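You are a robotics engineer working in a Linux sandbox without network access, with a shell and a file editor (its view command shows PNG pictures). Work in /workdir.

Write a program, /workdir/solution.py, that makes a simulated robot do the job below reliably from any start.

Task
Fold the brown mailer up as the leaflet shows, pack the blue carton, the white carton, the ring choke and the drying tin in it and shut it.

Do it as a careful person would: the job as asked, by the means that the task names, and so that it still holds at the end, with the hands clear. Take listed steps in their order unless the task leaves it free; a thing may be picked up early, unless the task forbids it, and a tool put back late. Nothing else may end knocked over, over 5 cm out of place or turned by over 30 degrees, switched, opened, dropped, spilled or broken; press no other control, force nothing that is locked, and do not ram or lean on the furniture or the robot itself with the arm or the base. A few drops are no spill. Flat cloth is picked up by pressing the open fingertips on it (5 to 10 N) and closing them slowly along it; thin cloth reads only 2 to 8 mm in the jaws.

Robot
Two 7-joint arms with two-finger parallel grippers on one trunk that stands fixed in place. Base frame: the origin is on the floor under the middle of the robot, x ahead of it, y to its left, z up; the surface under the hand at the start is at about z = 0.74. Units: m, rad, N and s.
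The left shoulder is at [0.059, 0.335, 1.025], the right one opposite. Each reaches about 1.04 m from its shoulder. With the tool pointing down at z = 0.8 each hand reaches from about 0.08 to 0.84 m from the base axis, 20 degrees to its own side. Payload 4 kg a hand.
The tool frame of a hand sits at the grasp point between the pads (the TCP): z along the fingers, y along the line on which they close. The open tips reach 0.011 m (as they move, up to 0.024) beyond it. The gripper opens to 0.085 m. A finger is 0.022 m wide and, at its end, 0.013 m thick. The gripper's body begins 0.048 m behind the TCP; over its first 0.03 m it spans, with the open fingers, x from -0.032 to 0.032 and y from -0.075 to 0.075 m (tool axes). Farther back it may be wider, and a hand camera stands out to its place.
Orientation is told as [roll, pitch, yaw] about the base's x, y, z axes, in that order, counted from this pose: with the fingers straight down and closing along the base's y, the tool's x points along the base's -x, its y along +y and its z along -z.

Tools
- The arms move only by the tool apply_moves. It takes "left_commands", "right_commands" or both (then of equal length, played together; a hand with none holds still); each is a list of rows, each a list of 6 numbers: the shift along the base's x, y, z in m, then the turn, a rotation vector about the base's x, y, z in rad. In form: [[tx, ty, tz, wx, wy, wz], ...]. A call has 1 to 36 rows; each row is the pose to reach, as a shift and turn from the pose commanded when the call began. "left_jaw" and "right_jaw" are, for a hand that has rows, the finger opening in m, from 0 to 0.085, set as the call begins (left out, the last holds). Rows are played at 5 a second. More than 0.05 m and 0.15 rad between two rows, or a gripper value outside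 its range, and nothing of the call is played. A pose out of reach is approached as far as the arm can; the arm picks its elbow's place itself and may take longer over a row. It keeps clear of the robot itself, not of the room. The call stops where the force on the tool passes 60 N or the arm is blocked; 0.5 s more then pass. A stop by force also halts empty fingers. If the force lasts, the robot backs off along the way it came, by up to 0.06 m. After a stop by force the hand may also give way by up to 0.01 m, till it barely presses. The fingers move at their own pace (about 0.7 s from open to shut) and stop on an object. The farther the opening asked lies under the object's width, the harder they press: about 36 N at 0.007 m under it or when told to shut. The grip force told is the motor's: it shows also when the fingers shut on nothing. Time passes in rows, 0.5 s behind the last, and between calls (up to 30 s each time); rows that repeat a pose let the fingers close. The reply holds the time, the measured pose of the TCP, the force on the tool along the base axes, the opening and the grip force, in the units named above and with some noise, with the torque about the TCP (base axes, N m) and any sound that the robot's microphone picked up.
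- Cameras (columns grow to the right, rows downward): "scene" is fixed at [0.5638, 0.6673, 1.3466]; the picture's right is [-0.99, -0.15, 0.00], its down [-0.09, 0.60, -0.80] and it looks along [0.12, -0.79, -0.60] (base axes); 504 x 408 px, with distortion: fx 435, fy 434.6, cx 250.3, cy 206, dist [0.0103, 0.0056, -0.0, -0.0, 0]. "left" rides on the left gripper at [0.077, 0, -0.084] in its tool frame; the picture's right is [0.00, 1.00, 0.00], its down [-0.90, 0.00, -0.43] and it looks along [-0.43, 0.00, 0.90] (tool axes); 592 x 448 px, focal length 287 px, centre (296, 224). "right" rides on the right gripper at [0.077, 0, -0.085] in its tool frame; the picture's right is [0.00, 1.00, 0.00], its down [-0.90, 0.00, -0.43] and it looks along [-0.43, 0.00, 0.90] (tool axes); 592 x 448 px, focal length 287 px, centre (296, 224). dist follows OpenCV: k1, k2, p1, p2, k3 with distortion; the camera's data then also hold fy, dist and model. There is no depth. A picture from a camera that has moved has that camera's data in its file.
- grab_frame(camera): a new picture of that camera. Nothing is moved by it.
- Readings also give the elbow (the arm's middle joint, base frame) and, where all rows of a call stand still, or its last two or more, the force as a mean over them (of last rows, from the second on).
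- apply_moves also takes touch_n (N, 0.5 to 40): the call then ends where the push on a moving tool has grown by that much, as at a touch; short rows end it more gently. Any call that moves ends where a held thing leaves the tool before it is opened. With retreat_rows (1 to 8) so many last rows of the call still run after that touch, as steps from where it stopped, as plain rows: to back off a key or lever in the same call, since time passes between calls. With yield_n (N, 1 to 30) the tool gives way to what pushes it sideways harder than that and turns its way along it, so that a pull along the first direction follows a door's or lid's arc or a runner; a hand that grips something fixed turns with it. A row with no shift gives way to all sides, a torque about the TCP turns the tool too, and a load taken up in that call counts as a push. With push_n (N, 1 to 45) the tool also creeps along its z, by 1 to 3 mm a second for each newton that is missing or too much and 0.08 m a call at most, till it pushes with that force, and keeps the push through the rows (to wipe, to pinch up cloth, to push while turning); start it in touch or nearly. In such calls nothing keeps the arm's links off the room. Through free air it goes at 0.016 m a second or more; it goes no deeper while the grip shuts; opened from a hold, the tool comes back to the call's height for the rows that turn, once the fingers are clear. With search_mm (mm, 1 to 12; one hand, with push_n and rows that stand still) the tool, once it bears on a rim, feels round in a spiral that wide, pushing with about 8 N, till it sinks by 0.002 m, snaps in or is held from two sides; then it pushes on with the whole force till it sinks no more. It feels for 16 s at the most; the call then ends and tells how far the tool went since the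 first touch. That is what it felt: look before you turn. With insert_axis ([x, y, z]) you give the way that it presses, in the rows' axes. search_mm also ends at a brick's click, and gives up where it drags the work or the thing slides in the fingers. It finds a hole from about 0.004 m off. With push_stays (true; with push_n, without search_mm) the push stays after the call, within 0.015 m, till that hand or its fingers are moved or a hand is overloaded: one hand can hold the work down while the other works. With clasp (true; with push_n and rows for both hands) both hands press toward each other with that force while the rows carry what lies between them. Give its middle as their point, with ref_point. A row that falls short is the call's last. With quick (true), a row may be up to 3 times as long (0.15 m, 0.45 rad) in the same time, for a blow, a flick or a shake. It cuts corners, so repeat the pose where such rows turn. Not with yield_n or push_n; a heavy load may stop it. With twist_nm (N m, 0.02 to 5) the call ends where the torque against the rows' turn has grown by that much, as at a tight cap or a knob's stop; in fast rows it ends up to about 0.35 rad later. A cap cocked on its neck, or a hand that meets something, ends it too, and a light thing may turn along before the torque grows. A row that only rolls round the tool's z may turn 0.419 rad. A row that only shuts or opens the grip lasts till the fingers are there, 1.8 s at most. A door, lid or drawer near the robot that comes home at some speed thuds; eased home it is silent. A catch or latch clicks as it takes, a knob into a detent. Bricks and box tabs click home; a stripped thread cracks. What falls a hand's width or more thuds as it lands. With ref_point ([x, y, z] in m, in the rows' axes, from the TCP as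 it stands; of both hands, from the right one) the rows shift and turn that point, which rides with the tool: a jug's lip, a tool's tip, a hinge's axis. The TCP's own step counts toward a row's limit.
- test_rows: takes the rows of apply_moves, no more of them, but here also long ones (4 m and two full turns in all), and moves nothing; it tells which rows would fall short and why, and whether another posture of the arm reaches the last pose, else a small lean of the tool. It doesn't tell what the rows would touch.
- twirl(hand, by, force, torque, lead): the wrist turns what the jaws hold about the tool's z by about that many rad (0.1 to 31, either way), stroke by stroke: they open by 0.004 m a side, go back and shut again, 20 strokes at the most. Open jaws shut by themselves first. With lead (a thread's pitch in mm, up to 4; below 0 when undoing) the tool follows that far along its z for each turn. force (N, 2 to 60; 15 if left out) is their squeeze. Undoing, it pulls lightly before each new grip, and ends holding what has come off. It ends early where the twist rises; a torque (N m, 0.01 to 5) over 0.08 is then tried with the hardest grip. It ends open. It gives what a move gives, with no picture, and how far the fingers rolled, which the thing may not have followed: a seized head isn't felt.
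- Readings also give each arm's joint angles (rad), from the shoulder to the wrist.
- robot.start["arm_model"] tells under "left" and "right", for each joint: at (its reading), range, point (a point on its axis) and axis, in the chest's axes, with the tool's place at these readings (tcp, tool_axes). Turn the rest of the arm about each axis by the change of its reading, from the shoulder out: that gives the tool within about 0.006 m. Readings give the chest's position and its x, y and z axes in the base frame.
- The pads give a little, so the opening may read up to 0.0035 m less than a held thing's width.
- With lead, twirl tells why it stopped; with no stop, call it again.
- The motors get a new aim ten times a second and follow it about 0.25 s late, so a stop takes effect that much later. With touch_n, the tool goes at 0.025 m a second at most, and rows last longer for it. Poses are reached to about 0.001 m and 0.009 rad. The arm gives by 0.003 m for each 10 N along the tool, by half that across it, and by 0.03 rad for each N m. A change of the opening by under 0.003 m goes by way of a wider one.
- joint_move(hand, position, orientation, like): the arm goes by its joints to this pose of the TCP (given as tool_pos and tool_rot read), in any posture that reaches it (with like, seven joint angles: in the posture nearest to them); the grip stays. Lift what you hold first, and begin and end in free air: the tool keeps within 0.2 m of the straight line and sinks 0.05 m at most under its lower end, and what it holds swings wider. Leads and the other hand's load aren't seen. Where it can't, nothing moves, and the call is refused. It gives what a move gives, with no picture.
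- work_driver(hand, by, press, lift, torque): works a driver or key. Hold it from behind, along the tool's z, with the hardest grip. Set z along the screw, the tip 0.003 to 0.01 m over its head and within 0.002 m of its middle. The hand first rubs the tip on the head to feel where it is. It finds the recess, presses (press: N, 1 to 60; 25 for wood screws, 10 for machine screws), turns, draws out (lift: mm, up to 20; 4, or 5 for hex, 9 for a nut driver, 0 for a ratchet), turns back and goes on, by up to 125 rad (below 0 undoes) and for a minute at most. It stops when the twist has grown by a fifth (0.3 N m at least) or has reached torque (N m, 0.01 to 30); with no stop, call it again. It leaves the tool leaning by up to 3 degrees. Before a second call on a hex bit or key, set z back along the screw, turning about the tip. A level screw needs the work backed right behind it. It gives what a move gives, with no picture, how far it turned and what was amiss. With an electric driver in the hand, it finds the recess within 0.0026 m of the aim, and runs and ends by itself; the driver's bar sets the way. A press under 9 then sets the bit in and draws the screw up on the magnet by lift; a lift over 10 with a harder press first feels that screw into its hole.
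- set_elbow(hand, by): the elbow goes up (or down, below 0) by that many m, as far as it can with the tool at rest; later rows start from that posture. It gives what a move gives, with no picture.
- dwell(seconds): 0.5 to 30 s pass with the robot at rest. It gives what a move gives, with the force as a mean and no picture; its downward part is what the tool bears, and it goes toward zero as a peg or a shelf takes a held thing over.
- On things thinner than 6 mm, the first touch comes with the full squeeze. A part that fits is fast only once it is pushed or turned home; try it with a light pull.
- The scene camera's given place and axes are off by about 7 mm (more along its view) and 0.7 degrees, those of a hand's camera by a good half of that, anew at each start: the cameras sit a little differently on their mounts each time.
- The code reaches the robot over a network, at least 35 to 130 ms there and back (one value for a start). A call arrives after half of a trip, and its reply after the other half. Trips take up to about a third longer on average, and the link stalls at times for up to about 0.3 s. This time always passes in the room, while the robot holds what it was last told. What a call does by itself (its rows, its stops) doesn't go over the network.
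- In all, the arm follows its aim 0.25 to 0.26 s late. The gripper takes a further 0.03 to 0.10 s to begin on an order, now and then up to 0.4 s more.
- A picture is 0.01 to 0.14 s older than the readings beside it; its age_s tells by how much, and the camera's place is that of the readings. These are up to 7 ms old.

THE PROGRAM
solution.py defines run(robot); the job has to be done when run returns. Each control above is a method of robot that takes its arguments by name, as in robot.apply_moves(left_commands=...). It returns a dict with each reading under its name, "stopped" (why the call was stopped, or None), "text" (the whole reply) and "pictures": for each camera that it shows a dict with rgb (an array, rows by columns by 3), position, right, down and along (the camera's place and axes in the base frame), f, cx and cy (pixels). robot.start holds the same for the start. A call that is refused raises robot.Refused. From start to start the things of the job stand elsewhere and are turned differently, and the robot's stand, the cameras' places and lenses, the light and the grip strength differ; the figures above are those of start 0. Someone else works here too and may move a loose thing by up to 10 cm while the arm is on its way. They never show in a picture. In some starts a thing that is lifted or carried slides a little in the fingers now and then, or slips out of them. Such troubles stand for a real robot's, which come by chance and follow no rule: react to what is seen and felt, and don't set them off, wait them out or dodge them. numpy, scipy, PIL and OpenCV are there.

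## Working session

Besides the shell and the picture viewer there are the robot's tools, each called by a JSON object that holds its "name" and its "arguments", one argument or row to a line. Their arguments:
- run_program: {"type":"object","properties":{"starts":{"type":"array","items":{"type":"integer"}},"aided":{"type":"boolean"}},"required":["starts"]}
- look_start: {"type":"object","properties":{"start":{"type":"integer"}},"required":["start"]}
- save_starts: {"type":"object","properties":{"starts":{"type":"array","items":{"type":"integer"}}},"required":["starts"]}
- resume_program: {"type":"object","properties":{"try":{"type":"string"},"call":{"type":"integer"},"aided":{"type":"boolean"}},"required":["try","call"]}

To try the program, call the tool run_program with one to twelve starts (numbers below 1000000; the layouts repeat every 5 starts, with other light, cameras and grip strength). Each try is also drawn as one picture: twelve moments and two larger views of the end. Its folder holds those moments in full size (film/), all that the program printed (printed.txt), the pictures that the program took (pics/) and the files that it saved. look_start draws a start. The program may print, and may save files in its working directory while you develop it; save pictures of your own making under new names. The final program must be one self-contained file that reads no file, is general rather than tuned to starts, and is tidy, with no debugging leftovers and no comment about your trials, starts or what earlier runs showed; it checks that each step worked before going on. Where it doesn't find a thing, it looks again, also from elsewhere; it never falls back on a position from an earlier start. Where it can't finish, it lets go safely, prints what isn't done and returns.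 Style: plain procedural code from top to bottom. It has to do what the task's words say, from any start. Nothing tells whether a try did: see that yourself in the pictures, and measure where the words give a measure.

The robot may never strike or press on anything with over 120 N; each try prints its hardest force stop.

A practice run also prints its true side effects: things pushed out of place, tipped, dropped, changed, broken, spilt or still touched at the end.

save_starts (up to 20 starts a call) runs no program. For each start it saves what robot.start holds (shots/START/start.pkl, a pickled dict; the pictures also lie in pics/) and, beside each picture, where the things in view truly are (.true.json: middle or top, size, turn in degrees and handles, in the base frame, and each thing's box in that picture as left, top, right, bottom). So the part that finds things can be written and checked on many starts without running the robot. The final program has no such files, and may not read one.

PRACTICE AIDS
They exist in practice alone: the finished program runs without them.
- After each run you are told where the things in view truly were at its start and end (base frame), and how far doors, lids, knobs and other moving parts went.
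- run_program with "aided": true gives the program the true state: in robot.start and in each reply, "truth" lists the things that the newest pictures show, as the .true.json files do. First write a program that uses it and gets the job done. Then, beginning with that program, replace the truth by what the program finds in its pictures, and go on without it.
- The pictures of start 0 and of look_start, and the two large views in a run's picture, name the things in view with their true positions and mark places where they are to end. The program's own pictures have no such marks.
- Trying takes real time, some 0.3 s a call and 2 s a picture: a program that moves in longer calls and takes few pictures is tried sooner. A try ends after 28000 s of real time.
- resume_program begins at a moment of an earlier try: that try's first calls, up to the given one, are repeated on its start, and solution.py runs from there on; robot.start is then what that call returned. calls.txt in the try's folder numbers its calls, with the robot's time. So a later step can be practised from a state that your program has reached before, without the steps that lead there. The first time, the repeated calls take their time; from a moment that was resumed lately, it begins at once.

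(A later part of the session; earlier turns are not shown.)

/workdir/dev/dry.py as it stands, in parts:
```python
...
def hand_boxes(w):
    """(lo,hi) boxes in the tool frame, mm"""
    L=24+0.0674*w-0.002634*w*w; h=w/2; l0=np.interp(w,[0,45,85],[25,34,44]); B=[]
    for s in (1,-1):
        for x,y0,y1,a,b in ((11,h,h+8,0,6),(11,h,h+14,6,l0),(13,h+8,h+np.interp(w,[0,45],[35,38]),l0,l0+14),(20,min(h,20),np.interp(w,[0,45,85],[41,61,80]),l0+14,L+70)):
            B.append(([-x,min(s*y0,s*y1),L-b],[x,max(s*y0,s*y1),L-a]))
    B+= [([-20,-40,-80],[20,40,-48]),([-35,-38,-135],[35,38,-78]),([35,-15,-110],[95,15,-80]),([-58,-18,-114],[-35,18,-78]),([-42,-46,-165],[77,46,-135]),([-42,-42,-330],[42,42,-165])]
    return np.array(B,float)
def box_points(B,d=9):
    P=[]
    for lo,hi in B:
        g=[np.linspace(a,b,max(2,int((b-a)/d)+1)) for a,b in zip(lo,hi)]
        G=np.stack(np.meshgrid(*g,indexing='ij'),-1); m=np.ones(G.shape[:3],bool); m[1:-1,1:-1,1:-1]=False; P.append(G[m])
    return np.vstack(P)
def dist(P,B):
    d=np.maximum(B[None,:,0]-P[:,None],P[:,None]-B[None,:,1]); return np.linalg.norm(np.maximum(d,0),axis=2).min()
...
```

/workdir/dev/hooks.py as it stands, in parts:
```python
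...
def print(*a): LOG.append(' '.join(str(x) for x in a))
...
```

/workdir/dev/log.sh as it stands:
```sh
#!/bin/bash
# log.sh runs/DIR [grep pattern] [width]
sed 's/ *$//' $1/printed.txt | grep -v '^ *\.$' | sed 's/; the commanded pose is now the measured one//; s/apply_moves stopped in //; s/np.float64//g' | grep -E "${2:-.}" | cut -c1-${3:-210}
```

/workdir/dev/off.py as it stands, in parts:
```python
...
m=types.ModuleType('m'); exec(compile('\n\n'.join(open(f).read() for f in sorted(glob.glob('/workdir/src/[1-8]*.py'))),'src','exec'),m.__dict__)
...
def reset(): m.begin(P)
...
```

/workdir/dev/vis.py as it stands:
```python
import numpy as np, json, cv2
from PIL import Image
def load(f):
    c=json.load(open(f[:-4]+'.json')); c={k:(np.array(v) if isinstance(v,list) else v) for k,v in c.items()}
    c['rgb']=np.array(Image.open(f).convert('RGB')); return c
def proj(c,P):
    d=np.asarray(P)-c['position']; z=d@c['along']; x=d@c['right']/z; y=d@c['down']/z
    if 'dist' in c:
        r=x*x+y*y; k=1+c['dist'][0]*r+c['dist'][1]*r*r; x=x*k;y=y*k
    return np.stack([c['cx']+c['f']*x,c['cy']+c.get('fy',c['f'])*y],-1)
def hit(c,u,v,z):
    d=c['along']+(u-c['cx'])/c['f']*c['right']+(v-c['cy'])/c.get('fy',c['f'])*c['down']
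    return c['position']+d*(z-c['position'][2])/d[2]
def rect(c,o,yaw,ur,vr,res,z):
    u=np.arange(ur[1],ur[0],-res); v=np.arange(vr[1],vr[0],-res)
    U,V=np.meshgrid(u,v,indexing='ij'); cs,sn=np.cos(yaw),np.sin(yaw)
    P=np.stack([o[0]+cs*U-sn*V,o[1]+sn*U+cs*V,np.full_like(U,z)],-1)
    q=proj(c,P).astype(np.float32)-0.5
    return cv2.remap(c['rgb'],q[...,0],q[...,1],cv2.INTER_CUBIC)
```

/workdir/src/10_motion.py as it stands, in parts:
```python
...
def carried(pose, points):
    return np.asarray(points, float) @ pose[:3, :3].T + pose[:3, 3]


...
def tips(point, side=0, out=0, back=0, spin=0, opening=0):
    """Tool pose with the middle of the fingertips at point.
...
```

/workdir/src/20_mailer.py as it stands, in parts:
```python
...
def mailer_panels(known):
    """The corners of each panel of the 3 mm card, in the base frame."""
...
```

```bash
cd /workdir; ls runs; for d in runs/025* runs/026* runs/027* runs/028*; do echo == $d; dev/log.sh $d 'roll|close|drag|press|up|ears|click' 230; done
```

```text
002_start0
003_start0
004_start0
005_start0
006_start0
007_start0
007_start10
007_start15
007_start5
008_start0
008_start10
009_start10
010_start10
011_start0
011_start10
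011_start15
011_start5
012_start2
013_start2
014_start2
015_start2
016_start2
017_start2
018_start2
019_start2
020_start2
021_start2
022_start2
023_start2
024_start2
025_start2
026_start2
027_start2
028_start2
029_start2
030_start2
031_start2
032_start2
033_start2
035_start0
035_start1
035_start2
035_start3
035_start4
036_start2
== runs/025_start2
   !10 apply_moves  heard: click, click heard: click, click
[18] 292s up | FW=84 RBE=90 RIW=98 ROW=90 RWT=81 M[559, 4, 741] y2 t0
== runs/026_start2
[6] 284s press 60 | r [1, -89, 64] F[-1.2, 2.1, 6.0] w0.2 e-0.10 | l [-1, 98, 47] F[1.0, -0.0, 8.2] w13.4 e0.31 | FW=91 LBE=81 LFE=85 RIW=100 ROW=90 RWT=79 M[561, 4, 741] y2 t0
[8] 286s press 57 | r [1, -89, 63] F[-1.8, 1.7, 9.0] w0.2 e-0.09 | l [-1, 98, 47] F[0.8, 0.0, 8.3] w13.4 e0.31 | FW=91 LBE=81 LFE=85 RIW=99 ROW=90 RWT=80 M[561, 4, 741] y2 t0
[10] 287s press 54 | r [1, -89, 62] F[-4.0, 0.9, 13.5] w0.2 e-0.09 | l [-1, 98, 47] F[0.7, -0.0, 8.0] w13.4 e0.31 | FW=91 LBE=81 LFE=85 RIW=99 ROW=90 RWT=80 M[561, 4, 741] y2 t0
[12] 288s up | LBE=81 LFE=85 RIW=99 ROW=90 RWT=80 M[560, 4, 741] y2 t0
[20] 300s pressed | r [-58, -18, 26] F[-0.6, -0.3, 4.6] w2.9 e-0.24 | BW=90 FW=89 LBE=80 LFE=84 RIW=99 ROW=90 RWT=80 M[561, 4, 743] y2 t1
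[31] 323s roll (92, 97, 45) | l [-2, 109, 78] F[0.1, 1.5, 0.4] w45.2 e0.56 | r [-58, -19, 26] F[-0.3, -0.8, 5.9] w2.8 e-0.24 | FW=88 LBE=90 LFE=90 LIW=8 LOW=90 LWT=15 RIW=99 ROW=90 RWT=80 M[562, 4, 742] y2 t0
[33] 326s roll (63, 79, 25) | l [-2, 83, 67] F[-0.1, -0.4, 2.1] w45.7 e0.33 | r [-58, -19, 26] F[-0.2, -1.0, 5.5] w2.8 e-0.24 | FW=88 LBE=90 LFE=90 LIW=10 LOW=90 LWT=62 RIW=99 ROW=90 RWT=80 M[562, 4, 741] y2 t0
[35] 328s roll (59, 63, 15) | l [-2, 81, 55] F[0.0, -0.1, 1.8] w45.7 e0.21 | r [-58, -19, 26] F[-0.2, -0.9, 5.5] w2.8 e-0.24 | FW=88 LBE=90 LFE=90 LIW=10 LOW=90 LWT=87 RIW=99 ROW=90 RWT=80 M[562, 4, 741] y2 t0
[37] 329s roll (58, 50, 8) | l [-2, 80, 45] F[-0.2, -0.1, 2.9] w45.7 e0.15 | r [-58, -19, 26] F[-0.2, -0.5, 5.3] w2.8 e-0.24 | FW=88 LBE=90 LFE=90 LIW=14 LOW=90 LWT=99 RIW=99 ROW=90 RWT=80 M[562, 4, 741] y2 t0
[39] 331s roll (57, 34, 0) | l [-2, 79, 32] F[-1.0, -1.0, 1.7] w45.7 e0.08 | r [-58, -19, 26] F[-0.3, -0.4, 5.3] w2.8 e-0.24 | FW=88 LBE=90 LFE=90 LIW=32 LOW=90 LWT=99 RIW=99 ROW=90 RWT=80 M[562, 4, 741] y2 t0
[42] 334s close 32 | l [-1, 86, 29] F[-1.4, -2.8, 0.0] w32.5 e0.08 | r [-58, -18, 26] F[-0.8, 3.1, 6.4] w2.8 e-0.24 | FW=88 LBE=90 LFE=90 LIW=47 LOW=90 LWT=99 RIW=99 ROW=90 RWT=80 M[562, 5, 741] y2 t0
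[44] 336s close 22 | l [0, 89, 27] F[-0.6, -4.3, 3.9] w23.0 e0.08 | r [-58, -19, 26] F[0.8, 2.2, 5.9] w2.8 e-0.24 | FW=88 LBE=90 LFE=90 LIW=59 LOW=90 LWT=99 RIW=99 ROW=90 RWT=80 M[562, 4, 741] y2 t0
[46] 338s close 14 | l [1, 90, 27] F[-5.1, -4.0, 15.0] w21.5 e0.09 | r [-58, -19, 26] F[1.4, 2.6, 5.4] w2.8 e-0.24 | FW=88 LBE=89 LFE=89 LIW=63 LOW=89 LWT=98 RIW=99 ROW=90 RWT=80 M[562, 4, 741] y2 t0
[48] 339s close 9 | l [1, 90, 27] F[-6.5, -4.3, 21.9] w21.5 e0.09 | r [-58, -19, 26] F[1.2, 2.8, 5.0] w2.8 e-0.24 | FW=88 LBE=89 LFE=89 LIW=64 LOW=89 LWT=97 RIW=99 ROW=90 RWT=80 M[562, 4, 741] y2 t0
[51] 343s up | FW=88 LBE=86 LFE=85 LIW=36 LOW=54 LWT=63 RIW=99 ROW=90 RWT=80 M[561, 4, 741] y2 t0
[55] 348s press 60 | l [0, 92, 65] F[-2.5, 1.1, 10.5] w0.1 e0.10 | r [-59, -19, 25] F[-0.0, 1.1, 5.5] w3.3 e-0.24 | FW=88 LBE=84 LFE=86 LIW=46 LOW=39 LWT=76 RIW=99 ROW=90 RWT=80 M[561, 4, 741] y2 t0
[57] 350s press 57 | l [1, 92, 64] F[-3.7, 1.9, 14.8] w0.1 e0.10 | r [-59, -19, 25] F[0.2, 1.2, 5.5] w3.3 e-0.24 | FW=88 LBE=86 LFE=87 LIW=46 LOW=39 LWT=76 RIW=99 ROW=90 RWT=80 M[561, 4, 741] y2 t0
[59] 352s press 54 | l [1, 91, 64] F[-5.0, 1.7, 21.0] w0.1 e0.10 | r [-59, -19, 25] F[0.5, 1.4, 5.2] w3.3 e-0.24 | FW=88 LBE=89 LFE=89 LIW=49 LOW=40 LWT=74 RIW=99 ROW=90 RWT=80 M[561, 4, 741] y2 t0
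[61] 353s up | FW=88 LBE=84 LFE=85 LIW=35 LWT=58 RFE=90 RIW=99 ROW=90 RWT=80 M[561, 4, 741] y2 t0
== runs/027_start2
[14] 299s up | FW=91.4 RIW=84.6 ROW=89.6 RWT=94.7 M[560, 3, 742] y2 t0
== runs/028_start2
[6] 310s pressed | r [-58, -19, 26] F[-1.3, -0.6, 5.0] w2.6 e-0.24 | BW=89.5 FW=90.7 M[560, 3, 742] y2 t1
[18] 337s rolled | l [0, 83, 18] F[0.1, -1.1, 1.5] w45.7 e0.08 | r [-57, -20, 26] F[-0.1, -1.5, 4.5] w2.6 e-0.23 | BW=87.5 FW=89.7 LIW=47.1 LOW=90.2 LWT=99.0 M[561, 2, 741] y1 t0
[20] 338s close 32 | l [-1, 87, 18] F[-0.2, -2.0, -0.2] w33.1 e0.08 | r [-58, -18, 25] F[0.4, 1.3, 4.1] w3.1 e-0.24 | BW=87.5 FW=89.7 LIW=55.0 LOW=90.0 LWT=98.8 M[560, 4, 741] y2 t0
[22] 340s close 23 | l [-1, 90, 19] F[-0.3, -3.7, -0.4] w25.2 e0.09 | r [-58, -17, 26] F[0.1, 2.5, 4.2] w3.1 e-0.24 | BW=87.5 FW=89.7 LIW=62.2 LOW=89.0 LWT=98.0 M[560, 5, 742] y2 t0
[24] 342s close 16 | l [-1, 92, 20] F[0.6, -3.1, -2.0] w20.8 e0.09 | r [-58, -17, 26] F[-0.3, 2.6, 4.4] w3.1 e-0.24 | BW=87.5 FW=89.7 LIW=81.1 LOW=88.8 LWT=84.7 M[560, 5, 742] y2 t0
[26] 344s close 8 | l [0, 96, 21] F[-0.2, -1.7, -1.4] w9.1 e0.09 | r [-58, -18, 25] F[0.2, 1.6, 4.2] w3.1 e-0.24 | FW=89.7 LIW=107.7 LOW=89.9 LWT=72.4 M[560, 4, 742] y2 t0
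   !27 apply_moves  heard: click, click heard: click, click
[28] 346s drag 17 | l [0, 96, 19] F[-1.2, -0.0, 4.1] w9.4 e0.09 | r [-58, -18, 25] F[0.6, 0.8, 4.1] w2.4 e-0.24 | FW=89.7 LIW=99.7 LOW=89.7 LWT=80.7 M[561, 4, 741] y2 t0
[30] 348s drag 12 | l [1, 96, 15] F[0.2, -0.8, 4.3] w9.4 e0.09 | r [-58, -18, 25] F[0.6, 1.1, 3.9] w2.4 e-0.24 | FW=89.7 LIW=99.0 LOW=89.7 LWT=81.4 M[561, 3, 741] y2 t0
[33] 350s up | FW=89.7 LIW=97.8 LOW=89.6 LWT=81.4 M[560, 3, 741] y2 t0
[37] 355s press 58 | l [-1, 93, 63] F[-2.2, 0.1, 10.3] w0.0 e0.10 | r [-58, -19, 25] F[0.1, 0.6, 4.1] w2.4 e-0.24 | FW=89.7 LIW=97.8 LOW=89.6 LWT=81.4 M[560, 3, 741] y2 t0
[39] 357s press 54 | l [0, 92, 62] F[-2.9, -0.3, 14.8] w0.0 e0.10 | r [-58, -19, 25] F[0.2, 0.9, 3.6] w2.4 e-0.24 | FW=89.7 LIW=95.4 LOW=89.9 LWT=83.8 M[560, 3, 741] y2 t0
[41] 359s press 50 | l [0, 92, 62] F[-5.0, -0.2, 21.0] w0.0 e0.10 | r [-58, -19, 25] F[1.0, 0.6, 3.5] w2.4 e-0.24 | FW=89.7 LIW=88.8 LOW=90.4 LWT=91.7 M[560, 3, 741] y2 t0
[43] 361s press 46 | l [0, 92, 62] F[-7.1, 1.2, 27.7] w0.0 e0.10 | r [-58, -19, 25] F[0.7, 1.4, 3.3] w2.4 e-0.24 | FW=89.6 LIW=86.5 LOW=90.4 LWT=94.0 M[560, 3, 741] y2 t0
[45] 362s up | FW=89.6 LIW=85.7 LOW=89.5 LWT=93.6 M[560, 3, 741] y2 t0
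```

```bash
cd /workdir; for d in runs/035_start2 runs/035_start0 runs/035_start3 runs/035_start4; do echo == $d; dev/log.sh $d 'roll|close|drag|press [0-9]| up|ears|click|SURVEY' 250; done
```

```text
== runs/035_start2
SURVEY {'x': (-0.7), 'y': (-0.2), 'yaw': (-0.3)} {(1, 'right'): -2.1, (1, 'down'): 0.6, (1, 'along'): -0.1, (1, 'pitch'): -0.2, (1, 'pan'): -0.1, (1, 'roll'): -0.3, (-1, 'right'): -0.1, (-1, 'down'): 0.7, (-1, 'along'): 7.7, (-1, 'pitch'): 0.6, (-1, 
[138] 301s ears 70 | l [1, 99, 61] F[-0.8, 0.7, 6.0] w70.5 e0.25 | BW=68.3 FW=74.6 LBE=80.1 LFE=85.3 M[551, 4, 741] y-1 t0
[139] 302s ears 50 | l [1, 99, 57] F[-0.7, 0.2, 6.4] w48.6 e0.25 | BW=79.9 FW=85.1 LBE=80.6 LFE=85.5 M[551, 4, 741] y-1 t0
[140] 304s ears 30 | l [0, 99, 52] F[-0.9, 0.1, 5.4] w29.6 e0.25 | BW=89.8 FW=88.8 LBE=80.3 LFE=85.3 M[551, 4, 741] y-1 t0
[141] 305s ears 14 | l [2, 99, 48] F[1.0, 1.0, 5.6] w13.5 e0.25 | BW=92.3 FW=85.6 LBE=80.6 LFE=85.6 M[551, 4, 741] y-1 t0
[144] 316s rolled | r [-1, -83, 18] F[0.5, 1.1, 0.5] w45.6 e-0.07 | l [2, 99, 48] F[0.2, 0.3, 6.4] w13.5 e0.25 | LBE=83.4 LFE=88.4 RBE=89.5 RFE=89.4 RIW=75.3 ROW=89.1 RWT=73.1 M[549, 6, 741] y-2 t0
[145] 318s close 32 | r [0, -86, 19] F[-0.0, 1.5, 0.6] w32.1 e-0.07 | l [2, 99, 48] F[0.5, 0.0, 6.4] w13.5 e0.25 | LBE=83.1 LFE=87.9 RBE=89.5 RFE=89.3 RIW=84.8 ROW=88.1 RWT=72.8 M[549, 6, 741] y-2 t0
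[146] 320s close 23 | r [0, -90, 20] F[0.2, 1.6, -0.2] w23.5 e-0.07 | l [2, 99, 48] F[-0.0, 0.5, 6.4] w13.5 e0.25 | LBE=82.4 LFE=87.3 RBE=89.5 RFE=89.4 RIW=94.0 ROW=88.8 RWT=72.1 M[549, 5, 743] y-2 t1
[147] 322s close 16 | r [0, -93, 21] F[0.2, 1.9, -0.4] w15.8 e-0.08 | l [2, 99, 48] F[0.3, 0.0, 6.3] w13.5 e0.25 | LBE=81.7 LFE=86.6 RBE=89.5 RFE=89.5 RIW=101.5 ROW=89.4 RWT=71.8 M[549, 4, 743] y-2 t1
[148] 324s close 8 | r [0, -96, 22] F[0.9, 0.7, -0.2] w10.1 e-0.08 | l [1, 99, 48] F[-0.0, 0.2, 6.5] w13.5 e0.25 | LBE=80.6 LFE=85.6 RBE=89.6 RFE=89.6 RIW=110.2 ROW=89.9 RWT=69.3 M[550, 3, 744] y-1 t1
[149] 326s drag 17 | r [0, -96, 17] F[-0.4, -2.7, 1.1] w9.6 e-0.08 | l [2, 98, 48] F[-0.4, -0.4, 6.0] w13.5 e0.25 | LBE=80.3 LFE=85.4 RBE=89.6 RFE=89.6 RIW=110.6 ROW=90.0 RWT=69.2 M[550, 3, 741] y-1 t0
[150] 327s drag 12 | r [1, -96, 14] F[-0.1, -2.3, 3.4] w9.6 e-0.08 | l [2, 99, 48] F[-0.1, 0.6, 6.3] w13.5 e0.25 | LBE=80.1 LFE=85.2 RBE=89.6 RFE=89.6 RIW=111.6 ROW=90.0 RWT=68.4 M[550, 3, 741] y-1 t0
[152] 330s up | LBE=76.3 LFE=75.2 LOW=14.2 RBE=89.3 RFE=89.2 RIW=97.0 ROW=87.4 RWT=54.2 M[550, -13, 766] y-1 t14
[155] 335s press 58 | r [1, -95, 58] F[-0.6, -2.6, -0.1] w11.5 e-0.08 | l [1, 100, 47] F[0.6, 1.5, 5.8] w13.3 e0.25 | LBE=85.8 LFE=83.9 LOW=6.5 RBE=89.6 RFE=89.5 RIW=110.8 ROW=89.8 RWT=65.6 M[552, -1, 753] y-1 t7
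[156] 337s press 54 | r [0, -94, 54] F[-0.6, -3.3, 0.4] w10.8 e-0.08 | l [1, 100, 47] F[0.5, 1.4, 6.3] w13.3 e0.25 | LBE=86.6 LFE=84.7 LOW=5.3 RBE=89.6 RFE=89.6 RIW=110.5 ROW=89.9 RWT=66.9 M[551, 0, 751] y-1 t5
[157] 338s press 50 | r [1, -94, 50] F[-0.0, -2.6, 0.0] w10.2 e-0.08 | l [1, 99, 47] F[0.2, 1.2, 6.0] w13.3 e0.25 | LBE=87.5 LFE=85.4 LOW=4.2 RBE=89.6 RFE=89.6 RIW=110.5 ROW=89.9 RWT=67.9 M[552, 1, 749] y-1 t4
[158] 340s press 46 | r [0, -94, 45] F[-0.4, -2.1, -0.2] w10.5 e-0.08 | l [1, 99, 47] F[0.4, 0.9, 6.4] w13.3 e0.25 | LBE=88.3 LFE=86.2 LOW=2.7 RBE=89.6 RFE=89.6 RIW=110.6 ROW=90.0 RWT=69.4 M[551, 3, 746] y-1 t3
== runs/035_start0
SURVEY {'x': (0.2), 'y': (0.4), 'yaw': (-0.1)} {(1, 'right'): 3.2, (1, 'down'): 1.6, (1, 'along'): 7.5, (1, 'pitch'): 0.2, (1, 'pan'): 0.1, (1, 'roll'): -0.2, (-1, 'right'): -4.1, (-1, 'down'): 3.8, (-1, 'along'): -0.9, (-1, 'pitch'): -0.2, (-1, 'pan
[146] 312s ears 70 | l [0, 99, 61] F[-0.3, 0.2, 6.6] w70.6 e0.25 | BW=66.8 FW=74.0 LBE=77.5 LFE=83.1 M[554, 1, 741] y-1 t0
[147] 313s ears 50 | l [0, 99, 56] F[0.2, 0.0, 6.4] w48.2 e0.25 | BW=78.9 FW=86.1 LBE=78.4 LFE=84.1 M[554, 1, 742] y-1 t0
[149] 316s ears 30 | l [1, 99, 51] F[-0.3, 1.5, 7.2] w29.2 e0.25 | BW=86.9 FW=86.6 LBE=77.7 LFE=83.3 M[554, 1, 741] y-1 t0
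[150] 318s ears 14 | l [0, 99, 46] F[-0.1, 0.2, 6.9] w12.3 e0.25 | BW=92.2 FW=90.7 LBE=77.9 LFE=83.2 M[554, 1, 741] y-1 t0
[153] 329s rolled | r [0, -83, 19] F[-0.2, 1.3, 1.5] w44.9 e-0.07 | l [0, 99, 46] F[0.5, 0.9, 7.2] w12.3 e0.25 | LBE=78.8 LFE=84.5 RBE=89.9 RFE=89.9 RIW=46.1 ROW=90.4 RWT=99.4 M[552, 2, 741] y-1 t0
[154] 331s close 32 | r [0, -88, 19] F[0.2, 1.9, -0.4] w32.5 e-0.07 | l [1, 98, 46] F[0.0, 0.4, 7.0] w12.3 e0.25 | LBE=78.3 LFE=83.9 RBE=89.8 RFE=89.8 RIW=57.9 ROW=90.3 RWT=98.8 M[553, 1, 742] y-1 t0
[155] 333s close 23 | r [0, -92, 20] F[0.2, 1.2, 0.0] w25.2 e-0.08 | l [0, 98, 46] F[-0.3, 0.1, 6.8] w12.3 e0.25 | LBE=73.5 LFE=79.2 RBE=89.5 RFE=89.5 RIW=62.7 ROW=89.0 RWT=97.6 M[552, -3, 743] y-1 t1
[156] 335s close 16 | r [0, -93, 21] F[1.6, -1.5, 1.7] w21.2 e-0.08 | l [0, 99, 46] F[-0.1, 0.9, 6.6] w12.3 e0.25 | LBE=74.0 LFE=79.6 RBE=89.5 RFE=89.5 RIW=80.4 ROW=88.9 RWT=85.2 M[552, -3, 743] y-1 t1
[157] 337s close 8 | r [0, -97, 21] F[0.2, -2.6, 0.1] w9.0 e-0.08 | l [1, 99, 46] F[-0.1, 0.9, 6.4] w12.3 e0.25 | LBE=75.7 LFE=81.3 RBE=89.6 RFE=89.6 RIW=110.2 ROW=90.0 RWT=69.9 M[552, -1, 742] y-1 t0
[158] 338s drag 17 | r [0, -96, 19] F[-0.9, -3.4, 5.8] w9.0 e-0.08 | l [1, 99, 46] F[-0.4, 0.8, 6.8] w12.3 e0.25 | LBE=76.2 LFE=81.7 RBE=89.6 RFE=89.6 RIW=110.2 ROW=90.0 RWT=69.9 M[552, 0, 741] y-1 t0
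[159] 340s drag 12 | r [0, -96, 19] F[-2.9, -4.6, 13.4] w9.0 e-0.08 | l [0, 99, 46] F[-0.1, 0.7, 6.5] w12.3 e0.25 | LBE=76.2 LFE=81.7 RBE=89.6 RFE=89.6 RIW=110.2 ROW=90.0 RWT=69.9 M[552, 0, 741] y-1 t0
[161] 344s up | LBE=71.0 LFE=73.8 LOW=9.9 RBE=89.1 RFE=89.2 RIW=73.9 ROW=85.5 RWT=61.0 M[552, -12, 758] y-1 t10
[164] 348s press 58 | r [1, -95, 59] F[0.7, -4.0, 2.0] w10.9 e-0.09 | l [1, 99, 46] F[-0.1, 0.8, 7.6] w12.7 e0.25 | LBE=78.4 LFE=81.4 LOW=2.6 RBE=90.0 RFE=90.0 RIW=102.8 ROW=90.4 RWT=70.3 M[553, -2, 746] y-1 t2
[165] 350s press 54 | r [1, -95, 55] F[1.0, -4.0, 2.4] w10.9 e-0.09 | l [1, 99, 47] F[-0.1, 0.5, 7.6] w12.7 e0.25 | LBE=78.7 LFE=81.7 LOW=1.7 RBE=90.0 RFE=90.0 RIW=103.0 ROW=90.4 RWT=70.3 M[553, -1, 744] y-1 t1
[166] 351s press 50 | r [1, -95, 52] F[0.8, -4.2, 2.7] w10.9 e-0.08 | l [1, 98, 47] F[0.0, 0.4, 7.7] w12.7 e0.25 | LBE=78.9 LFE=81.9 RBE=90.0 RFE=90.0 RIW=103.2 ROW=90.4 RWT=70.2 M[554, 0, 742] y-1 t0
[167] 353s press 46 | r [1, -95, 51] F[-1.2, -5.6, 9.2] w10.9 e-0.09 | l [1, 99, 47] F[-0.1, 0.4, 7.4] w12.7 e0.25 | LBE=79.0 LFE=81.9 RBE=90.0 RFE=90.0 RIW=103.4 ROW=90.4 RWT=70.1 M[554, 0, 741] y-1 t0
    roll_side(box, side)
  File "solution.py", line 550, in roll_side
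== runs/035_start3
SURVEY {'x': (0.4), 'y': (0.6), 'yaw': (-0.2)} {(1, 'right'): -0.5, (1, 'down'): -3.5, (1, 'along'): 1.6, (1, 'pitch'): -0.0, (1, 'pan'): 0.1, (1, 'roll'): 0.1, (-1, 'right'): -4.7, (-1, 'down'): -2.9, (-1, 'along'): -3.7, (-1, 'pitch'): -0.2, (-1, '
[157] 335s ears 70 | l [1, 98, 61] F[-0.6, 0.8, 6.2] w70.5 e0.25 | BW=67.0 FW=75.1 LBE=78.1 LFE=84.4 M[553, 6, 741] y0 t0
[158] 336s ears 50 | l [1, 98, 57] F[-0.9, 0.1, 6.4] w50.4 e0.25 | BW=78.0 FW=84.8 LBE=78.5 LFE=84.7 M[553, 6, 741] y0 t0
[159] 338s ears 30 | l [1, 99, 51] F[-0.6, 0.2, 5.9] w28.3 e0.25 | BW=87.7 FW=90.2 LBE=78.0 LFE=84.0 M[553, 6, 742] y0 t0
[160] 339s ears 14 | l [2, 98, 47] F[-0.2, 0.8, 6.7] w13.9 e0.25 | BW=92.3 FW=88.5 LBE=78.9 LFE=84.4 M[553, 6, 741] y0 t0
[164] 352s rolled | r [0, -82, 19] F[0.3, 0.5, 1.4] w45.5 e-0.07 | l [2, 98, 48] F[-0.2, 0.4, 6.9] w13.9 e0.25 | LBE=83.8 LFE=89.0 RBE=89.5 RFE=89.5 RIW=75.8 ROW=89.3 RWT=72.6 M[552, 9, 741] y-1 t0
[165] 353s close 32 | r [-1, -86, 18] F[-0.0, 2.0, -0.5] w33.0 e-0.07 | l [2, 98, 48] F[0.1, 0.3, 6.8] w13.9 e0.25 | LBE=83.6 LFE=88.9 RBE=89.5 RFE=89.4 RIW=85.4 ROW=88.2 RWT=73.4 M[552, 9, 741] y-1 t0
[166] 355s close 23 | r [0, -90, 20] F[0.5, 1.5, -0.6] w22.9 e-0.08 | l [2, 97, 48] F[-0.1, 0.0, 6.8] w13.9 e0.25 | LBE=82.8 LFE=88.0 RBE=89.5 RFE=89.4 RIW=94.8 ROW=88.9 RWT=72.6 M[552, 8, 743] y-1 t1
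[167] 356s close 16 | r [-1, -92, 22] F[0.0, 2.4, -0.4] w16.4 e-0.08 | l [2, 97, 48] F[-0.1, 0.0, 6.4] w13.9 e0.25 | LBE=82.0 LFE=87.3 LOW=1.8 RBE=89.5 RFE=89.5 RIW=99.9 ROW=89.3 RWT=72.7 M[552, 6, 744] y-1 t2
[168] 359s close 8 | r [0, -95, 22] F[0.5, -0.1, 0.0] w9.8 e-0.08 | l [2, 98, 47] F[-0.2, 0.4, 6.6] w13.9 e0.25 | LBE=79.5 LFE=84.9 LOW=1.8 RBE=89.6 RFE=89.6 RIW=110.8 ROW=90.0 RWT=69.2 M[553, 5, 745] y0 t2
[169] 360s drag 17 | r [-1, -95, 18] F[0.7, -2.1, 0.0] w9.0 e-0.08 | l [2, 98, 48] F[-0.0, 0.5, 6.3] w13.9 e0.25 | LBE=80.1 LFE=85.4 RBE=89.6 RFE=89.6 RIW=110.8 ROW=90.0 RWT=69.2 M[552, 6, 743] y-1 t1
[170] 362s drag 12 | r [-1, -95, 16] F[-0.2, -2.6, 5.2] w9.0 e-0.08 | l [2, 98, 48] F[-0.0, 0.2, 6.6] w13.4 e0.25 | LBE=80.3 LFE=85.6 RBE=89.6 RFE=89.6 RIW=110.8 ROW=90.0 RWT=69.2 M[552, 6, 741] y-1 t0
[172] 366s up | LBE=74.7 LFE=75.3 LOW=12.1 RBE=89.3 RFE=89.2 RIW=92.4 ROW=86.3 RWT=52.0 M[553, -10, 762] y0 t12
[175] 370s press 58 | r [0, -94, 57] F[-0.4, -2.8, -2.0] w10.5 e-0.08 | l [1, 99, 47] F[0.5, 1.5, 5.8] w13.7 e0.25 | LBE=83.7 LFE=84.2 LOW=4.4 RBE=89.6 RFE=89.6 RIW=111.5 ROW=90.0 RWT=67.9 M[553, 3, 749] y0 t4
[176] 372s press 54 | r [0, -94, 53] F[-0.1, -2.9, -1.8] w9.8 e-0.08 | l [1, 99, 47] F[0.3, 1.4, 5.9] w13.8 e0.25 | LBE=85.0 LFE=85.5 LOW=3.2 RBE=89.6 RFE=89.6 RIW=110.9 ROW=90.0 RWT=69.1 M[553, 5, 747] y0 t3
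[177] 374s press 50 | r [0, -94, 50] F[-0.2, -2.4, -0.8] w9.7 e-0.08 | l [1, 98, 47] F[0.4, 0.4, 6.2] w13.8 e0.25 | LBE=85.6 LFE=86.0 LOW=2.3 RBE=89.6 RFE=89.6 RIW=110.0 ROW=90.0 RWT=70.0 M[553, 5, 745] y0 t2
[178] 375s press 46 | r [0, -94, 46] F[0.6, -2.0, -0.5] w9.7 e-0.08 | l [1, 98, 47] F[0.5, 0.4, 6.1] w13.8 e0.25 | LBE=86.1 LFE=86.5 RBE=89.6 RFE=89.6 RIW=109.2 ROW=89.9 RWT=70.9 M[554, 7, 743] y0 t1
== runs/035_start4
SURVEY {'x': (1.0), 'y': (0.2), 'yaw': (0.3)} {(1, 'right'): 1.5, (1, 'down'): 2.6, (1, 'along'): -1.8, (1, 'pitch'): 0.1, (1, 'pan'): 0.1, (1, 'roll'): 0.5, (-1, 'right'): 1.1, (-1, 'down'): -1.3, (-1, 'along'): -2.6, (-1, 'pitch'): 0.0, (-1, 'pan')
[153] 342s ears 70 | l [1, 99, 61] F[0.0, 0.6, 8.0] w70.5 e0.24 | BW=68.5 FW=74.0 LBE=79.6 LFE=83.4 M[553, -1, 741] y-1 t0
[154] 343s ears 50 | l [1, 99, 57] F[-0.6, 1.1, 7.8] w49.5 e0.24 | BW=79.4 FW=85.4 LBE=80.2 LFE=84.0 M[553, -1, 741] y-1 t0
[155] 345s ears 30 | l [1, 98, 51] F[-0.0, 0.2, 6.8] w28.8 e0.25 | BW=89.1 FW=91.5 LBE=81.0 LFE=84.5 M[553, -1, 741] y-1 t0
[156] 346s ears 14 | l [1, 98, 47] F[-0.9, 0.1, 6.8] w12.8 e0.24 | BW=90.2 FW=92.3 LBE=80.6 LFE=84.4 M[553, -1, 742] y-1 t0
[160] 358s rolled | r [-1, -83, 19] F[0.7, 1.0, 0.8] w45.5 e-0.28 | l [1, 98, 47] F[-0.6, 0.2, 6.8] w13.2 e0.25 | LBE=80.5 LFE=84.7 RBE=89.5 RFE=89.5 RIW=76.5 ROW=89.6 RWT=70.4 M[553, 0, 741] y-2 t0
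[161] 360s close 32 | r [0, -86, 18] F[0.1, 1.7, -0.2] w31.8 e-0.28 | l [1, 98, 47] F[-0.2, 0.3, 6.8] w12.9 e0.24 | LBE=80.4 LFE=84.8 RBE=89.4 RFE=89.5 RIW=85.3 ROW=88.1 RWT=71.9 M[553, 0, 741] y-2 t0
[162] 362s close 23 | r [0, -90, 20] F[-0.6, 1.7, -0.5] w23.5 e-0.28 | l [1, 98, 47] F[-0.1, 0.4, 7.0] w12.9 e0.24 | LBE=80.2 LFE=84.4 RBE=89.5 RFE=89.5 RIW=94.8 ROW=88.8 RWT=70.6 M[553, 0, 742] y-2 t0
[163] 364s close 16 | r [0, -92, 22] F[0.0, 1.9, -0.6] w16.5 e-0.29 | l [1, 99, 47] F[-0.2, 0.5, 6.9] w12.9 e0.24 | LBE=79.9 LFE=84.1 RBE=89.5 RFE=89.5 RIW=102.5 ROW=89.4 RWT=69.7 M[553, -1, 743] y-2 t1
[164] 365s close 8 | r [1, -96, 22] F[-0.0, 0.6, 0.1] w9.1 e-0.29 | l [1, 98, 47] F[-0.4, 0.2, 6.6] w12.9 e0.24 | LBE=79.0 LFE=83.1 RBE=89.6 RFE=89.6 RIW=110.7 ROW=90.0 RWT=69.3 M[553, -2, 743] y-2 t1
[165] 367s drag 17 | r [1, -96, 19] F[0.8, -2.4, 2.4] w9.7 e-0.29 | l [1, 98, 47] F[0.2, 0.1, 6.2] w12.9 e0.24 | LBE=78.4 LFE=82.5 RBE=89.6 RFE=89.6 RIW=110.8 ROW=90.0 RWT=69.3 M[553, -2, 741] y-2 t0
[166] 369s drag 12 | r [1, -96, 18] F[-2.0, -4.5, 10.4] w9.7 e-0.28 | l [1, 98, 47] F[0.3, -0.2, 6.3] w12.9 e0.24 | LBE=78.3 LFE=82.4 RBE=89.6 RFE=89.6 RIW=110.8 ROW=90.0 RWT=69.2 M[553, -2, 741] y-2 t0
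[168] 372s up | LBE=72.4 LFE=76.6 LOW=13.9 RBE=89.3 RFE=89.4 RIW=98.3 ROW=87.4 RWT=53.0 M[552, -17, 765] y-1 t14
[171] 376s press 58 | r [0, -95, 58] F[-0.4, -3.4, 0.1] w11.2 e-0.30 | l [1, 100, 46] F[0.0, 1.5, 6.2] w12.8 e0.24 | LBE=78.4 LFE=83.4 LOW=6.1 RBE=89.6 RFE=89.6 RIW=114.2 ROW=90.0 RWT=62.5 M[552, -7, 752] y-2 t6
[172] 378s press 54 | r [1, -95, 54] F[0.0, -3.2, -0.1] w10.4 e-0.30 | l [1, 100, 46] F[0.2, 1.6, 6.6] w12.8 e0.25 | LBE=79.4 LFE=84.3 LOW=4.8 RBE=89.6 RFE=89.6 RIW=114.2 ROW=90.1 RWT=63.6 M[553, -5, 750] y-2 t5
[173] 379s press 50 | r [0, -95, 50] F[-0.1, -3.0, -0.3] w10.1 e-0.29 | l [1, 99, 46] F[0.0, 0.9, 6.6] w12.8 e0.24 | LBE=80.0 LFE=85.0 LOW=3.6 RBE=89.7 RFE=89.7 RIW=114.8 ROW=90.2 RWT=64.8 M[553, -4, 748] y-2 t4
[174] 381s press 46 | r [1, -95, 46] F[-0.4, -2.9, -0.2] w9.7 e-0.30 | l [1, 99, 46] F[-0.1, 0.9, 6.8] w12.8 e0.24 | LBE=80.5 LFE=85.5 LOW=2.6 RBE=89.7 RFE=89.7 RIW=114.8 ROW=90.2 RWT=65.1 M[553, -3, 746] y-2 t3
```

```bash
cd /workdir
cat dev/dry.py dev/kin.py; cat dev/col.py
```

```text
"""Offline dry run: reach, joint limits, hand-hand and hand-table clearance."""
import sys, numpy as np, pickle, importlib.util
sys.path.insert(0,'/workdir/dev')
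from kin import fk, ik, AM, rot, R0
from scipy.spatial.transform import Rotation as Rot
def hand_boxes(w):
    """(lo,hi) boxes in the tool frame, mm"""
    L=24+0.0674*w-0.002634*w*w; h=w/2; l0=np.interp(w,[0,45,85],[25,34,44]); B=[]
    for s in (1,-1):
        for x,y0,y1,a,b in ((11,h,h+8,0,6),(11,h,h+14,6,l0),(13,h+8,h+np.interp(w,[0,45],[35,38]),l0,l0+14),(20,min(h,20),np.interp(w,[0,45,85],[41,61,80]),l0+14,L+70)):
            B.append(([-x,min(s*y0,s*y1),L-b],[x,max(s*y0,s*y1),L-a]))
    B+= [([-20,-40,-80],[20,40,-48]),([-35,-38,-135],[35,38,-78]),([35,-15,-110],[95,15,-80]),([-58,-18,-114],[-35,18,-78]),([-42,-46,-165],[77,46,-135]),([-42,-42,-330],[42,42,-165])]
    return np.array(B,float)
def box_points(B,d=9):
    P=[]
    for lo,hi in B:
        g=[np.linspace(a,b,max(2,int((b-a)/d)+1)) for a,b in zip(lo,hi)]
        G=np.stack(np.meshgrid(*g,indexing='ij'),-1); m=np.ones(G.shape[:3],bool); m[1:-1,1:-1,1:-1]=False; P.append(G[m])
    return np.vstack(P)
def dist(P,B):
    d=np.maximum(B[None,:,0]-P[:,None],P[:,None]-B[None,:,1]); return np.linalg.norm(np.maximum(d,0),axis=2).min()
def segdist(a,b,c,d):
    t=np.linspace(0,1,12)[:,None]; return np.linalg.norm((a+(b-a)*t)[:,None]-(c+(d-c)*t)[None],axis=2).min()
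class Fake:
    class Refused(Exception): pass
    def __init__(s,k=2):
        st=pickle.load(open(f'/workdir/shots/{k}/start.pkl','rb')); s.start=st; s.t=0; s.n=0; s.pts={}; s.hook=None
        s.q={h:np.array(st[h+'_joint angles']) for h in AM}; s.w={h:85 for h in AM}
        s.P={h:(np.array(st[h+'_tool_pos']),rot(st[h+'_tool_rot'])) for h in AM}
    def reply(s):
        r={'stopped':None,'time':s.t}
        for h in AM:
            r.update({h+'_tool_pos':s.P[h][0],h+'_tool_rot':Rot.from_matrix(s.P[h][1]@R0).as_euler('xyz'),h+'_force':[0,0,0],h+'_mean force':[0,0,0],h+'_torque':[0,0,0],h+'_gripper_width':s.w[h]/1000,h+'_joint angles':s.q[h],h+'_grasp_force':0,h+'_elbow':fk(h,s.q[h],True)[2][3]})
        return r
    def world(s,h):
        w=round(s.w[h])
        if w not in s.pts: s.pts[w]=box_points(hand_boxes(w))
        return s.pts[w]@s.P[h][1].T+1000*s.P[h][0]
    def apply_moves(s,**k):
        s.n+=1; H=[h for h in AM if h+'_commands' in k]; P0=dict(s.P); N=len(k[H[0]+'_commands']); bad={}
        for h in H:
            if h+'_jaw' in k: s.w[h]=k[h+'_jaw']*1000
        for i in range(N):
            for h in H:
                row=np.array(k[h+'_commands'][i]); s.P[h]=(P0[h][0]+row[:3],Rot.from_rotvec(row[3:]).as_matrix()@P0[h][1])
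                s.q[h],e=ik(h,*s.P[h],s.q[h],40)
                if e>2e-3: bad[h+' reach']=max(bad.get(h+' reach',0),round(e*1000))
                lim=np.array(AM[h]['range']); m=np.minimum(s.q[h]-lim[:,0],lim[:,1]-s.q[h])
                if m.min()<0.05: bad[h+' limit']=int(m.argmin())+1
                W=s.world(h); W=W[W[:,0]>476]
                if s.hook: s.hook(h,W,bad)
                if len(W) and W[:,2].min()<737: bad[h+' table']=round(W[:,2].min()-740)
            Q=(s.world('left')-1000*s.P['right'][0])@s.P['right'][1]
            d=dist(Q[::2],hand_boxes(s.w['right']))
            if d<15: bad['hands']=min(bad.get('hands',99),round(d))
            J={h:fk(h,s.q[h],True)[2] for h in AM}
            d=min(segdist(J['left'][a],J['left'][a+2] if a<5 else s.P['left'][0]-s.P['left'][1][:,2]*.165,J['right'][b],J['right'][b+2] if b<5 else s.P['right'][0]-s.P['right'][1][:,2]*.165) for a in (3,5) for b in (3,5))
            if d<0.12: bad['arms']=min(bad.get('arms',999),round(d*1000))
            if J['right'][3][1]<-0.56: bad['elbow y']=round(float(J['right'][3][1]),2)
        s.t+=N*0.2+0.6
        if bad:
            import traceback
            where=[f'{f.name}:{f.lineno}' for f in traceback.extract_stack() if 'solution' in f.filename and f.name not in('run','f','move','go','main')]
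            print('call',s.n,bad,where,*([{h:(J[h][3].round(2).tolist(),J[h][5].round(2).tolist()) for h in AM}] if 'arms' in bad else []))
        return s.reply()
    def set_elbow(s,hand,by):
        s.n+=1; z0=fk(hand,s.q[hand],True)[2][3][2]
        for _ in range(40):
            best=s.q[hand]
            for d in (-0.06,0.06):
                q,e=ik(hand,*s.P[hand],s.q[hand]+np.array([0,0,d,0,0,0,0]))
                if e<1e-3 and fk(hand,q,True)[2][3][2]>fk(hand,best,True)[2][3][2]: best=q
            s.q[hand]=best
            if fk(hand,best,True)[2][3][2]>z0+by: break
        return s.reply()
    def joint_move(s,hand,position,orientation,like):
        s.n+=1; s.P[hand]=(np.array(position),rot(orientation)); s.q[hand],e=ik(hand,*s.P[hand],like); return s.reply()
    def dwell(s,seconds): s.n+=1; s.t+=seconds; return s.reply()
    def grab_frame(s,camera): s.n+=1; return dict(s.reply(),pictures={camera:s.start['pictures'][camera]})
LAY=[((610,-42,-4),(639,-344,-59),(701,284,-94),(540,217,0),(724,-274,0)),((608,-44,9),(581,-362,-110),(770,188,-76),(559,285,0),(793,-295,0)),((602,3,-6),(609,-319,-85),(649,289,-58),(727,217,0),(731,-298,0)),((608,32,8),(524,-219,-78),(835,248,-58),(612,370,0),(772,-231,0)),((623,-51,15),(657,-328,-86),(665,294,-85),(595,332,0),(754,-322,0))]
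if __name__=='__main__':
    sys.path.insert(0,'/workdir'); import solution as m, traceback
    k=int(sys.argv[1]) if len(sys.argv)>1 else 2; f=Fake(k); L=LAY[k%5]
    m.note=lambda tag,*a:print('  ',tag,round(m.spin_of(a[0],m.STATE['aim'][a[0]])),m.STATE['aim'][a[0]][:3,3].round()) if tag.startswith(('picked','down')) else None
    m.DRY=True; m.bear_down=lambda *a,**k:None; m.fit_mailer=lambda *a,**k:None; m.take_view=lambda s:None
    m.begin(m.Spy(f)); m.KNOWN.update(zip(('x','y','yaw'),L[0]),edge=480); m.PLACES.update(zip(m.ITEMS,L[1:]))
    LOW={}
    def hook(h,W,bad):
        st=[x.name for x in traceback.extract_stack()]
        if not {'pack_item','put_aside'}&set(st) and len(W) and m.KNOWN['x']<560:
            P=W[W[:,2]<740+28]; fn=[x for x in st if x in ('slide_blank','fold_back_wall','fold_front_wall','fold_ear','crease_side','roll_side')]; P=P[np.abs(P[:,1])>150]
            for u,v in P[:,:2]-(552,0): key=(*fn,h[0],int(u//30*30)); LOW[key]=max(LOW.get(key,0),abs(v))
        if m.KNOWN['back wall'] and not {'fold_wing','crease_tuck','close_lid','hold_box'}&set(st) and not m.KNOWN['tuck']:
            pan=m.mailer_panels(m.KNOWN); Q=np.vstack([(p*a[:,None]+(1-p)*a).reshape(-1,3) for a in (pan[3],pan[4],pan[8],pan[14]) for p in (.125,.25,.375,.5)])
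            dd=dist((Q-1000*f.P[h][0])@f.P[h][1],hand_boxes(f.w[h]))
            if dd<8: bad[h+' lid']=min(bad.get(h+' lid',99),round(dd))
    f.hook=hook
    m.main(f); print('calls',f.n,'time',round(f.t)); print({k:round(v) for k,v in sorted(LOW.items())})
import numpy as np, pickle
from scipy.spatial.transform import Rotation as Rot
R0=np.diag([-1.,1,-1])
def rot(rpy): return Rot.from_euler('xyz',rpy).as_matrix()@R0
ST=pickle.load(open('/workdir/shots/0/start.pkl','rb'))
AM=ST['arm_model']; CH=np.array([0,0,1.0246])
def rv(a,t):
    K=np.array([[0,-a[2],a[1]],[a[2],0,-a[0]],[-a[1],a[0],0]]); return np.eye(3)+np.sin(t)*K+(1-np.cos(t))*K@K
def fk(h,q,full=False):
    m=AM[h]; R=np.eye(3); t=np.zeros(3); P=[];A=[]
    for i in range(7):
        a=np.array(m['axis'][i]);a/=np.linalg.norm(a);p=np.array(m['point'][i])
        P.append(R@p+t+CH);A.append(R@a)
        Ri=rv(a,q[i]-m['at'][i]); t=t+R@(p-Ri@p); R=R@Ri
    p=R@np.array(m['tcp'])+t+CH; Rt=R@np.array(m['tool_axes']).T
    return (p,Rt,np.array(P),np.array(A)) if full else (p,Rt)
def ik(h,p,R,q0,it=100):
    q=np.array(q0,float); lim=np.array(AM[h]['range'])
    for k in range(it):
        pp,RR,P,A=fk(h,q,True)
        e=np.r_[p-pp,0.3*Rot.from_matrix(R@RR.T).as_rotvec()]
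        if np.linalg.norm(e)<2e-4: break
        J=np.vstack([np.cross(A,pp-P).T,0.3*A.T])
        free=np.ones(7)
        for _ in range(3):
            Jf=J*free
            dq=Jf.T@np.linalg.solve(Jf@Jf.T+1e-4*np.eye(6),e)
            bad=((q>=lim[:,1]-1e-6)&(dq>0))|((q<=lim[:,0]+1e-6)&(dq<0))
            if not bad.any(): break
            free[bad]=0
        s=np.abs(dq).max(); dq*=min(1,0.2/(s+1e-9))
        q=np.clip(q+dq,lim[:,0],lim[:,1])
    return q,np.linalg.norm(e)
if __name__=='__main__':
    for h in AM:
        p,R,P,A=fk(h,np.zeros(7),True); print(h,p.round(4),R.round(2),P.round(4),A.round(2))
    print(fk('left',[0.44, 1.182, -0.55, 0.035, 0.703, 1.588, 2.71]))
    for pitch in (0,-0.3,-0.6,-0.9,-1.2):
      for z in (0.765,0.85,0.95):
        q=AM['left']['at']; 
        for x in np.arange(0.5,1.2,0.01):
            q,e=ik('left',np.array([x,0,z]),rot([0,pitch,0]),q)
            if e>1e-3: print(pitch,z,x-0.01); break
import json,pickle,os,sys,numpy as np,cv2
sys.path.insert(0,'dev'); from vis import proj
D={}
for s in sorted(map(int,os.listdir('shots'))):
    st=pickle.load(open(f'/workdir/shots/{s}/start.pkl','rb')); seen={}
    for c in ('scene','left','right'):
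        for t in json.load(open(f'/workdir/shots/{s}/pics/000_{c}.true.json'))['things']: seen[t['name']]=t
    for h in ('left','right'):
        p={k:np.array(v) for k,v in st['pictures'][h].items()}; im=p['rgb'].astype(float)
        def col(P):
            x,y=proj(p,P).astype(int)
            if 5<x<586 and 5<y<255: return np.median(im[y-3:y+4,x-3:x+4].reshape(-1,3),0)
        sg=1 if h=='left' else -1
        mat=np.median([c for c in (col([x,sg*y,.74]) for x in np.arange(.5,.7,.02) for y in np.arange(.25,.45,.02)) if c is not None] or [[np.nan]*3],0)
        if np.isnan(mat[0]): continue
        D.setdefault('mat',[]).append((mat,mat))
        for n,P in (('card',np.array(seen['brown mailer']['centre'])+(-.02,0,0)),('floor',[.3,sg*.2,0]),('floor2',[.45,sg*.5,0]),('blue',np.array(seen['blue carton']['centre'])+(0,0,.01)),('white',np.array(seen['white carton']['centre'])+(0,0,.01))):
            c=col(P)
            if c is not None: D.setdefault(n,[]).append((c,mat))
        D.setdefault('finger',[]).append((np.median(im[400:420,60:90].reshape(-1,3),0),mat))
for n,a in D.items():
    a=np.array(a); c=a[:,0]; m=a[:,1]; L=np.log(c+4); M=np.log(m+4)
    f=lambda L:np.c_[L[:,0]-L[:,2],L[:,1]-(L[:,0]+L[:,2])/2,L.mean(1)]
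    print(n,len(a),np.median(c,0),'abs',np.percentile(f(L),[3,50,97],axis=0).T.round(2).tolist(),'rel',np.percentile(f(L)-f(M),[3,50,97],axis=0).T.round(2).tolist())
```

```bash
cd /workdir; cat > dev/g1.py <<'EOF'
import sys; sys.path.insert(0,'dev')
from off import m, reset, np
from dry import hand_boxes, box_points, dist
reset(); K=m.KNOWN; K.update(x=0,y=0,yaw=0,table=0)
K.update({'front wall':90,'back wall':89,'right outer wall':90,'right wall top':70,'right inner wall':110})
for n in ('left front ear','left back ear','right front ear','right back ear'): K[n]=89
pan=m.mailer_panels(K)
def cloud(a): 
    return np.vstack([(p*a[:,None]+(1-p)*a).reshape(-1,3) for p in np.arange(0.05,0.51,0.05)])
LIDC=np.vstack([cloud(pan[i]) for i in (2,3,4,8,14)]); FW=cloud(pan[1])
side=-1
Bp=hand_boxes(9); Bq=hand_boxes(0); Pq=box_points(Bq,7)
loc=lambda T,P:(P-T[:3,3])@T[:3,:3]
res=[]
for pu,pb in ((0,20),(0,30),(5,35),(-10,20),(-20,15),(-25,10),(-30,5),(-30,0)):
    A=m.tips((pu,side*95.5,18),side,back=pb,spin=180,opening=9)
    ca=min(dist(loc(A,LIDC),Bp),dist(loc(A,FW),Bp))
    for qu in (15,20,25,30,35,40):
      for out in (25,30,35,40,45,50,55):
        for qb in (10,15,20,25,30):
          for spin in (0,30,180,210,150,270,300,330):
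            Q=m.tips((qu,side*95,68),-side,out=out,back=qb,spin=spin)
            c1=dist(loc(Q,LIDC[::3]),Bq)
            if c1<8: continue
            c2=dist(loc(A,m.carried(Q,Pq[::2])),Bp)
            res.append((round(min(c1,c2,ca+6),1),round(c1),round(c2),round(ca),pu,pb,qu,out,qb,spin))
res.sort(reverse=True)
for r in res[:25]: print(r)
print()
for r in [r for r in res if r[-1]==180][:15]: print(r)
EOF
time python3 -W ignore dev/g1.py
```

```text
(np.float64(4.5), 10, 5, 7, 5, 35, 35, 50, 20, 0)
(np.float64(2.5), 9, 3, 9, 0, 30, 40, 55, 25, 0)
(np.float64(2.5), 9, 3, 7, 5, 35, 40, 55, 25, 0)
(np.float64(2.4), 10, 2, 9, 0, 30, 35, 50, 20, 0)
(np.float64(2.1), 14, 2, 9, 0, 30, 35, 55, 25, 0)
(np.float64(2.0), 9, 2, 10, -10, 20, 40, 55, 25, 0)
(np.float64(1.8), 14, 2, 7, 5, 35, 35, 55, 25, 0)
(np.float64(1.6), 14, 2, 7, 5, 35, 30, 50, 20, 0)
(np.float64(1.5), 14, 1, 9, 0, 30, 20, 50, 15, 0)
(np.float64(1.5), 14, 1, 7, 5, 35, 20, 50, 15, 0)
(np.float64(1.5), 10, 1, 9, 0, 30, 25, 50, 15, 0)
(np.float64(1.5), 10, 1, 7, 5, 35, 25, 50, 15, 0)
(np.float64(1.5), 9, 2, 5, -20, 15, 40, 55, 25, 0)
(np.float64(1.4), 11, 1, 9, 0, 30, 30, 55, 20, 0)
(np.float64(1.3), 11, 1, 7, 5, 35, 30, 55, 20, 0)
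(np.float64(1.3), 10, 1, 9, 0, 30, 15, 50, 10, 0)
(np.float64(0.7), 12, 1, 7, 5, 35, 20, 55, 15, 0)
(np.float64(0.6), 9, 1, 7, 5, 35, 30, 55, 15, 330)
(np.float64(0.5), 10, 1, 5, -20, 15, 25, 50, 15, 0)
(np.float64(0.3), 10, 0, 7, 5, 35, 15, 50, 10, 0)
(np.float64(0.3), 9, 0, 10, -10, 20, 40, 50, 25, 0)
(np.float64(0.2), 15, 0, 7, 5, 35, 30, 45, 20, 0)
(np.float64(0.2), 11, 0, 9, 0, 30, 35, 45, 20, 0)
(np.float64(0.2), 11, 0, 7, 5, 35, 35, 45, 20, 0)
(np.float64(0.1), 16, 0, 9, 0, 30, 25, 55, 20, 0)

(np.float64(0.0), 16, 0, 10, -10, 20, 15, 50, 30, 180)
(np.float64(0.0), 16, 0, 10, -10, 20, 15, 45, 30, 180)
(np.float64(0.0), 16, 0, 10, -10, 20, 15, 40, 30, 180)
(np.float64(0.0), 16, 0, 10, -10, 20, 15, 35, 30, 180)
(np.float64(0.0), 16, 0, 10, -10, 20, 15, 30, 30, 180)
(np.float64(0.0), 16, 0, 10, -10, 20, 15, 25, 30, 180)
(np.float64(0.0), 16, 0, 9, 0, 30, 15, 50, 30, 180)
(np.float64(0.0), 16, 0, 9, 0, 30, 15, 45, 30, 180)
(np.float64(0.0), 16, 0, 9, 0, 30, 15, 40, 30, 180)
(np.float64(0.0), 16, 0, 9, 0, 30, 15, 35, 30, 180)
(np.float64(0.0), 16, 0, 9, 0, 30, 15, 30, 30, 180)
(np.float64(0.0), 16, 0, 9, 0, 30, 15, 25, 30, 180)
(np.float64(0.0), 16, 0, 7, 5, 35, 15, 50, 30, 180)
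(np.float64(0.0), 16, 0, 7, 5, 35, 15, 45, 30, 180)
(np.float64(0.0), 16, 0, 7, 5, 35, 15, 40, 30, 180)
real	1m0.425s
user	1m0.072s
sys	0m0.248s
```

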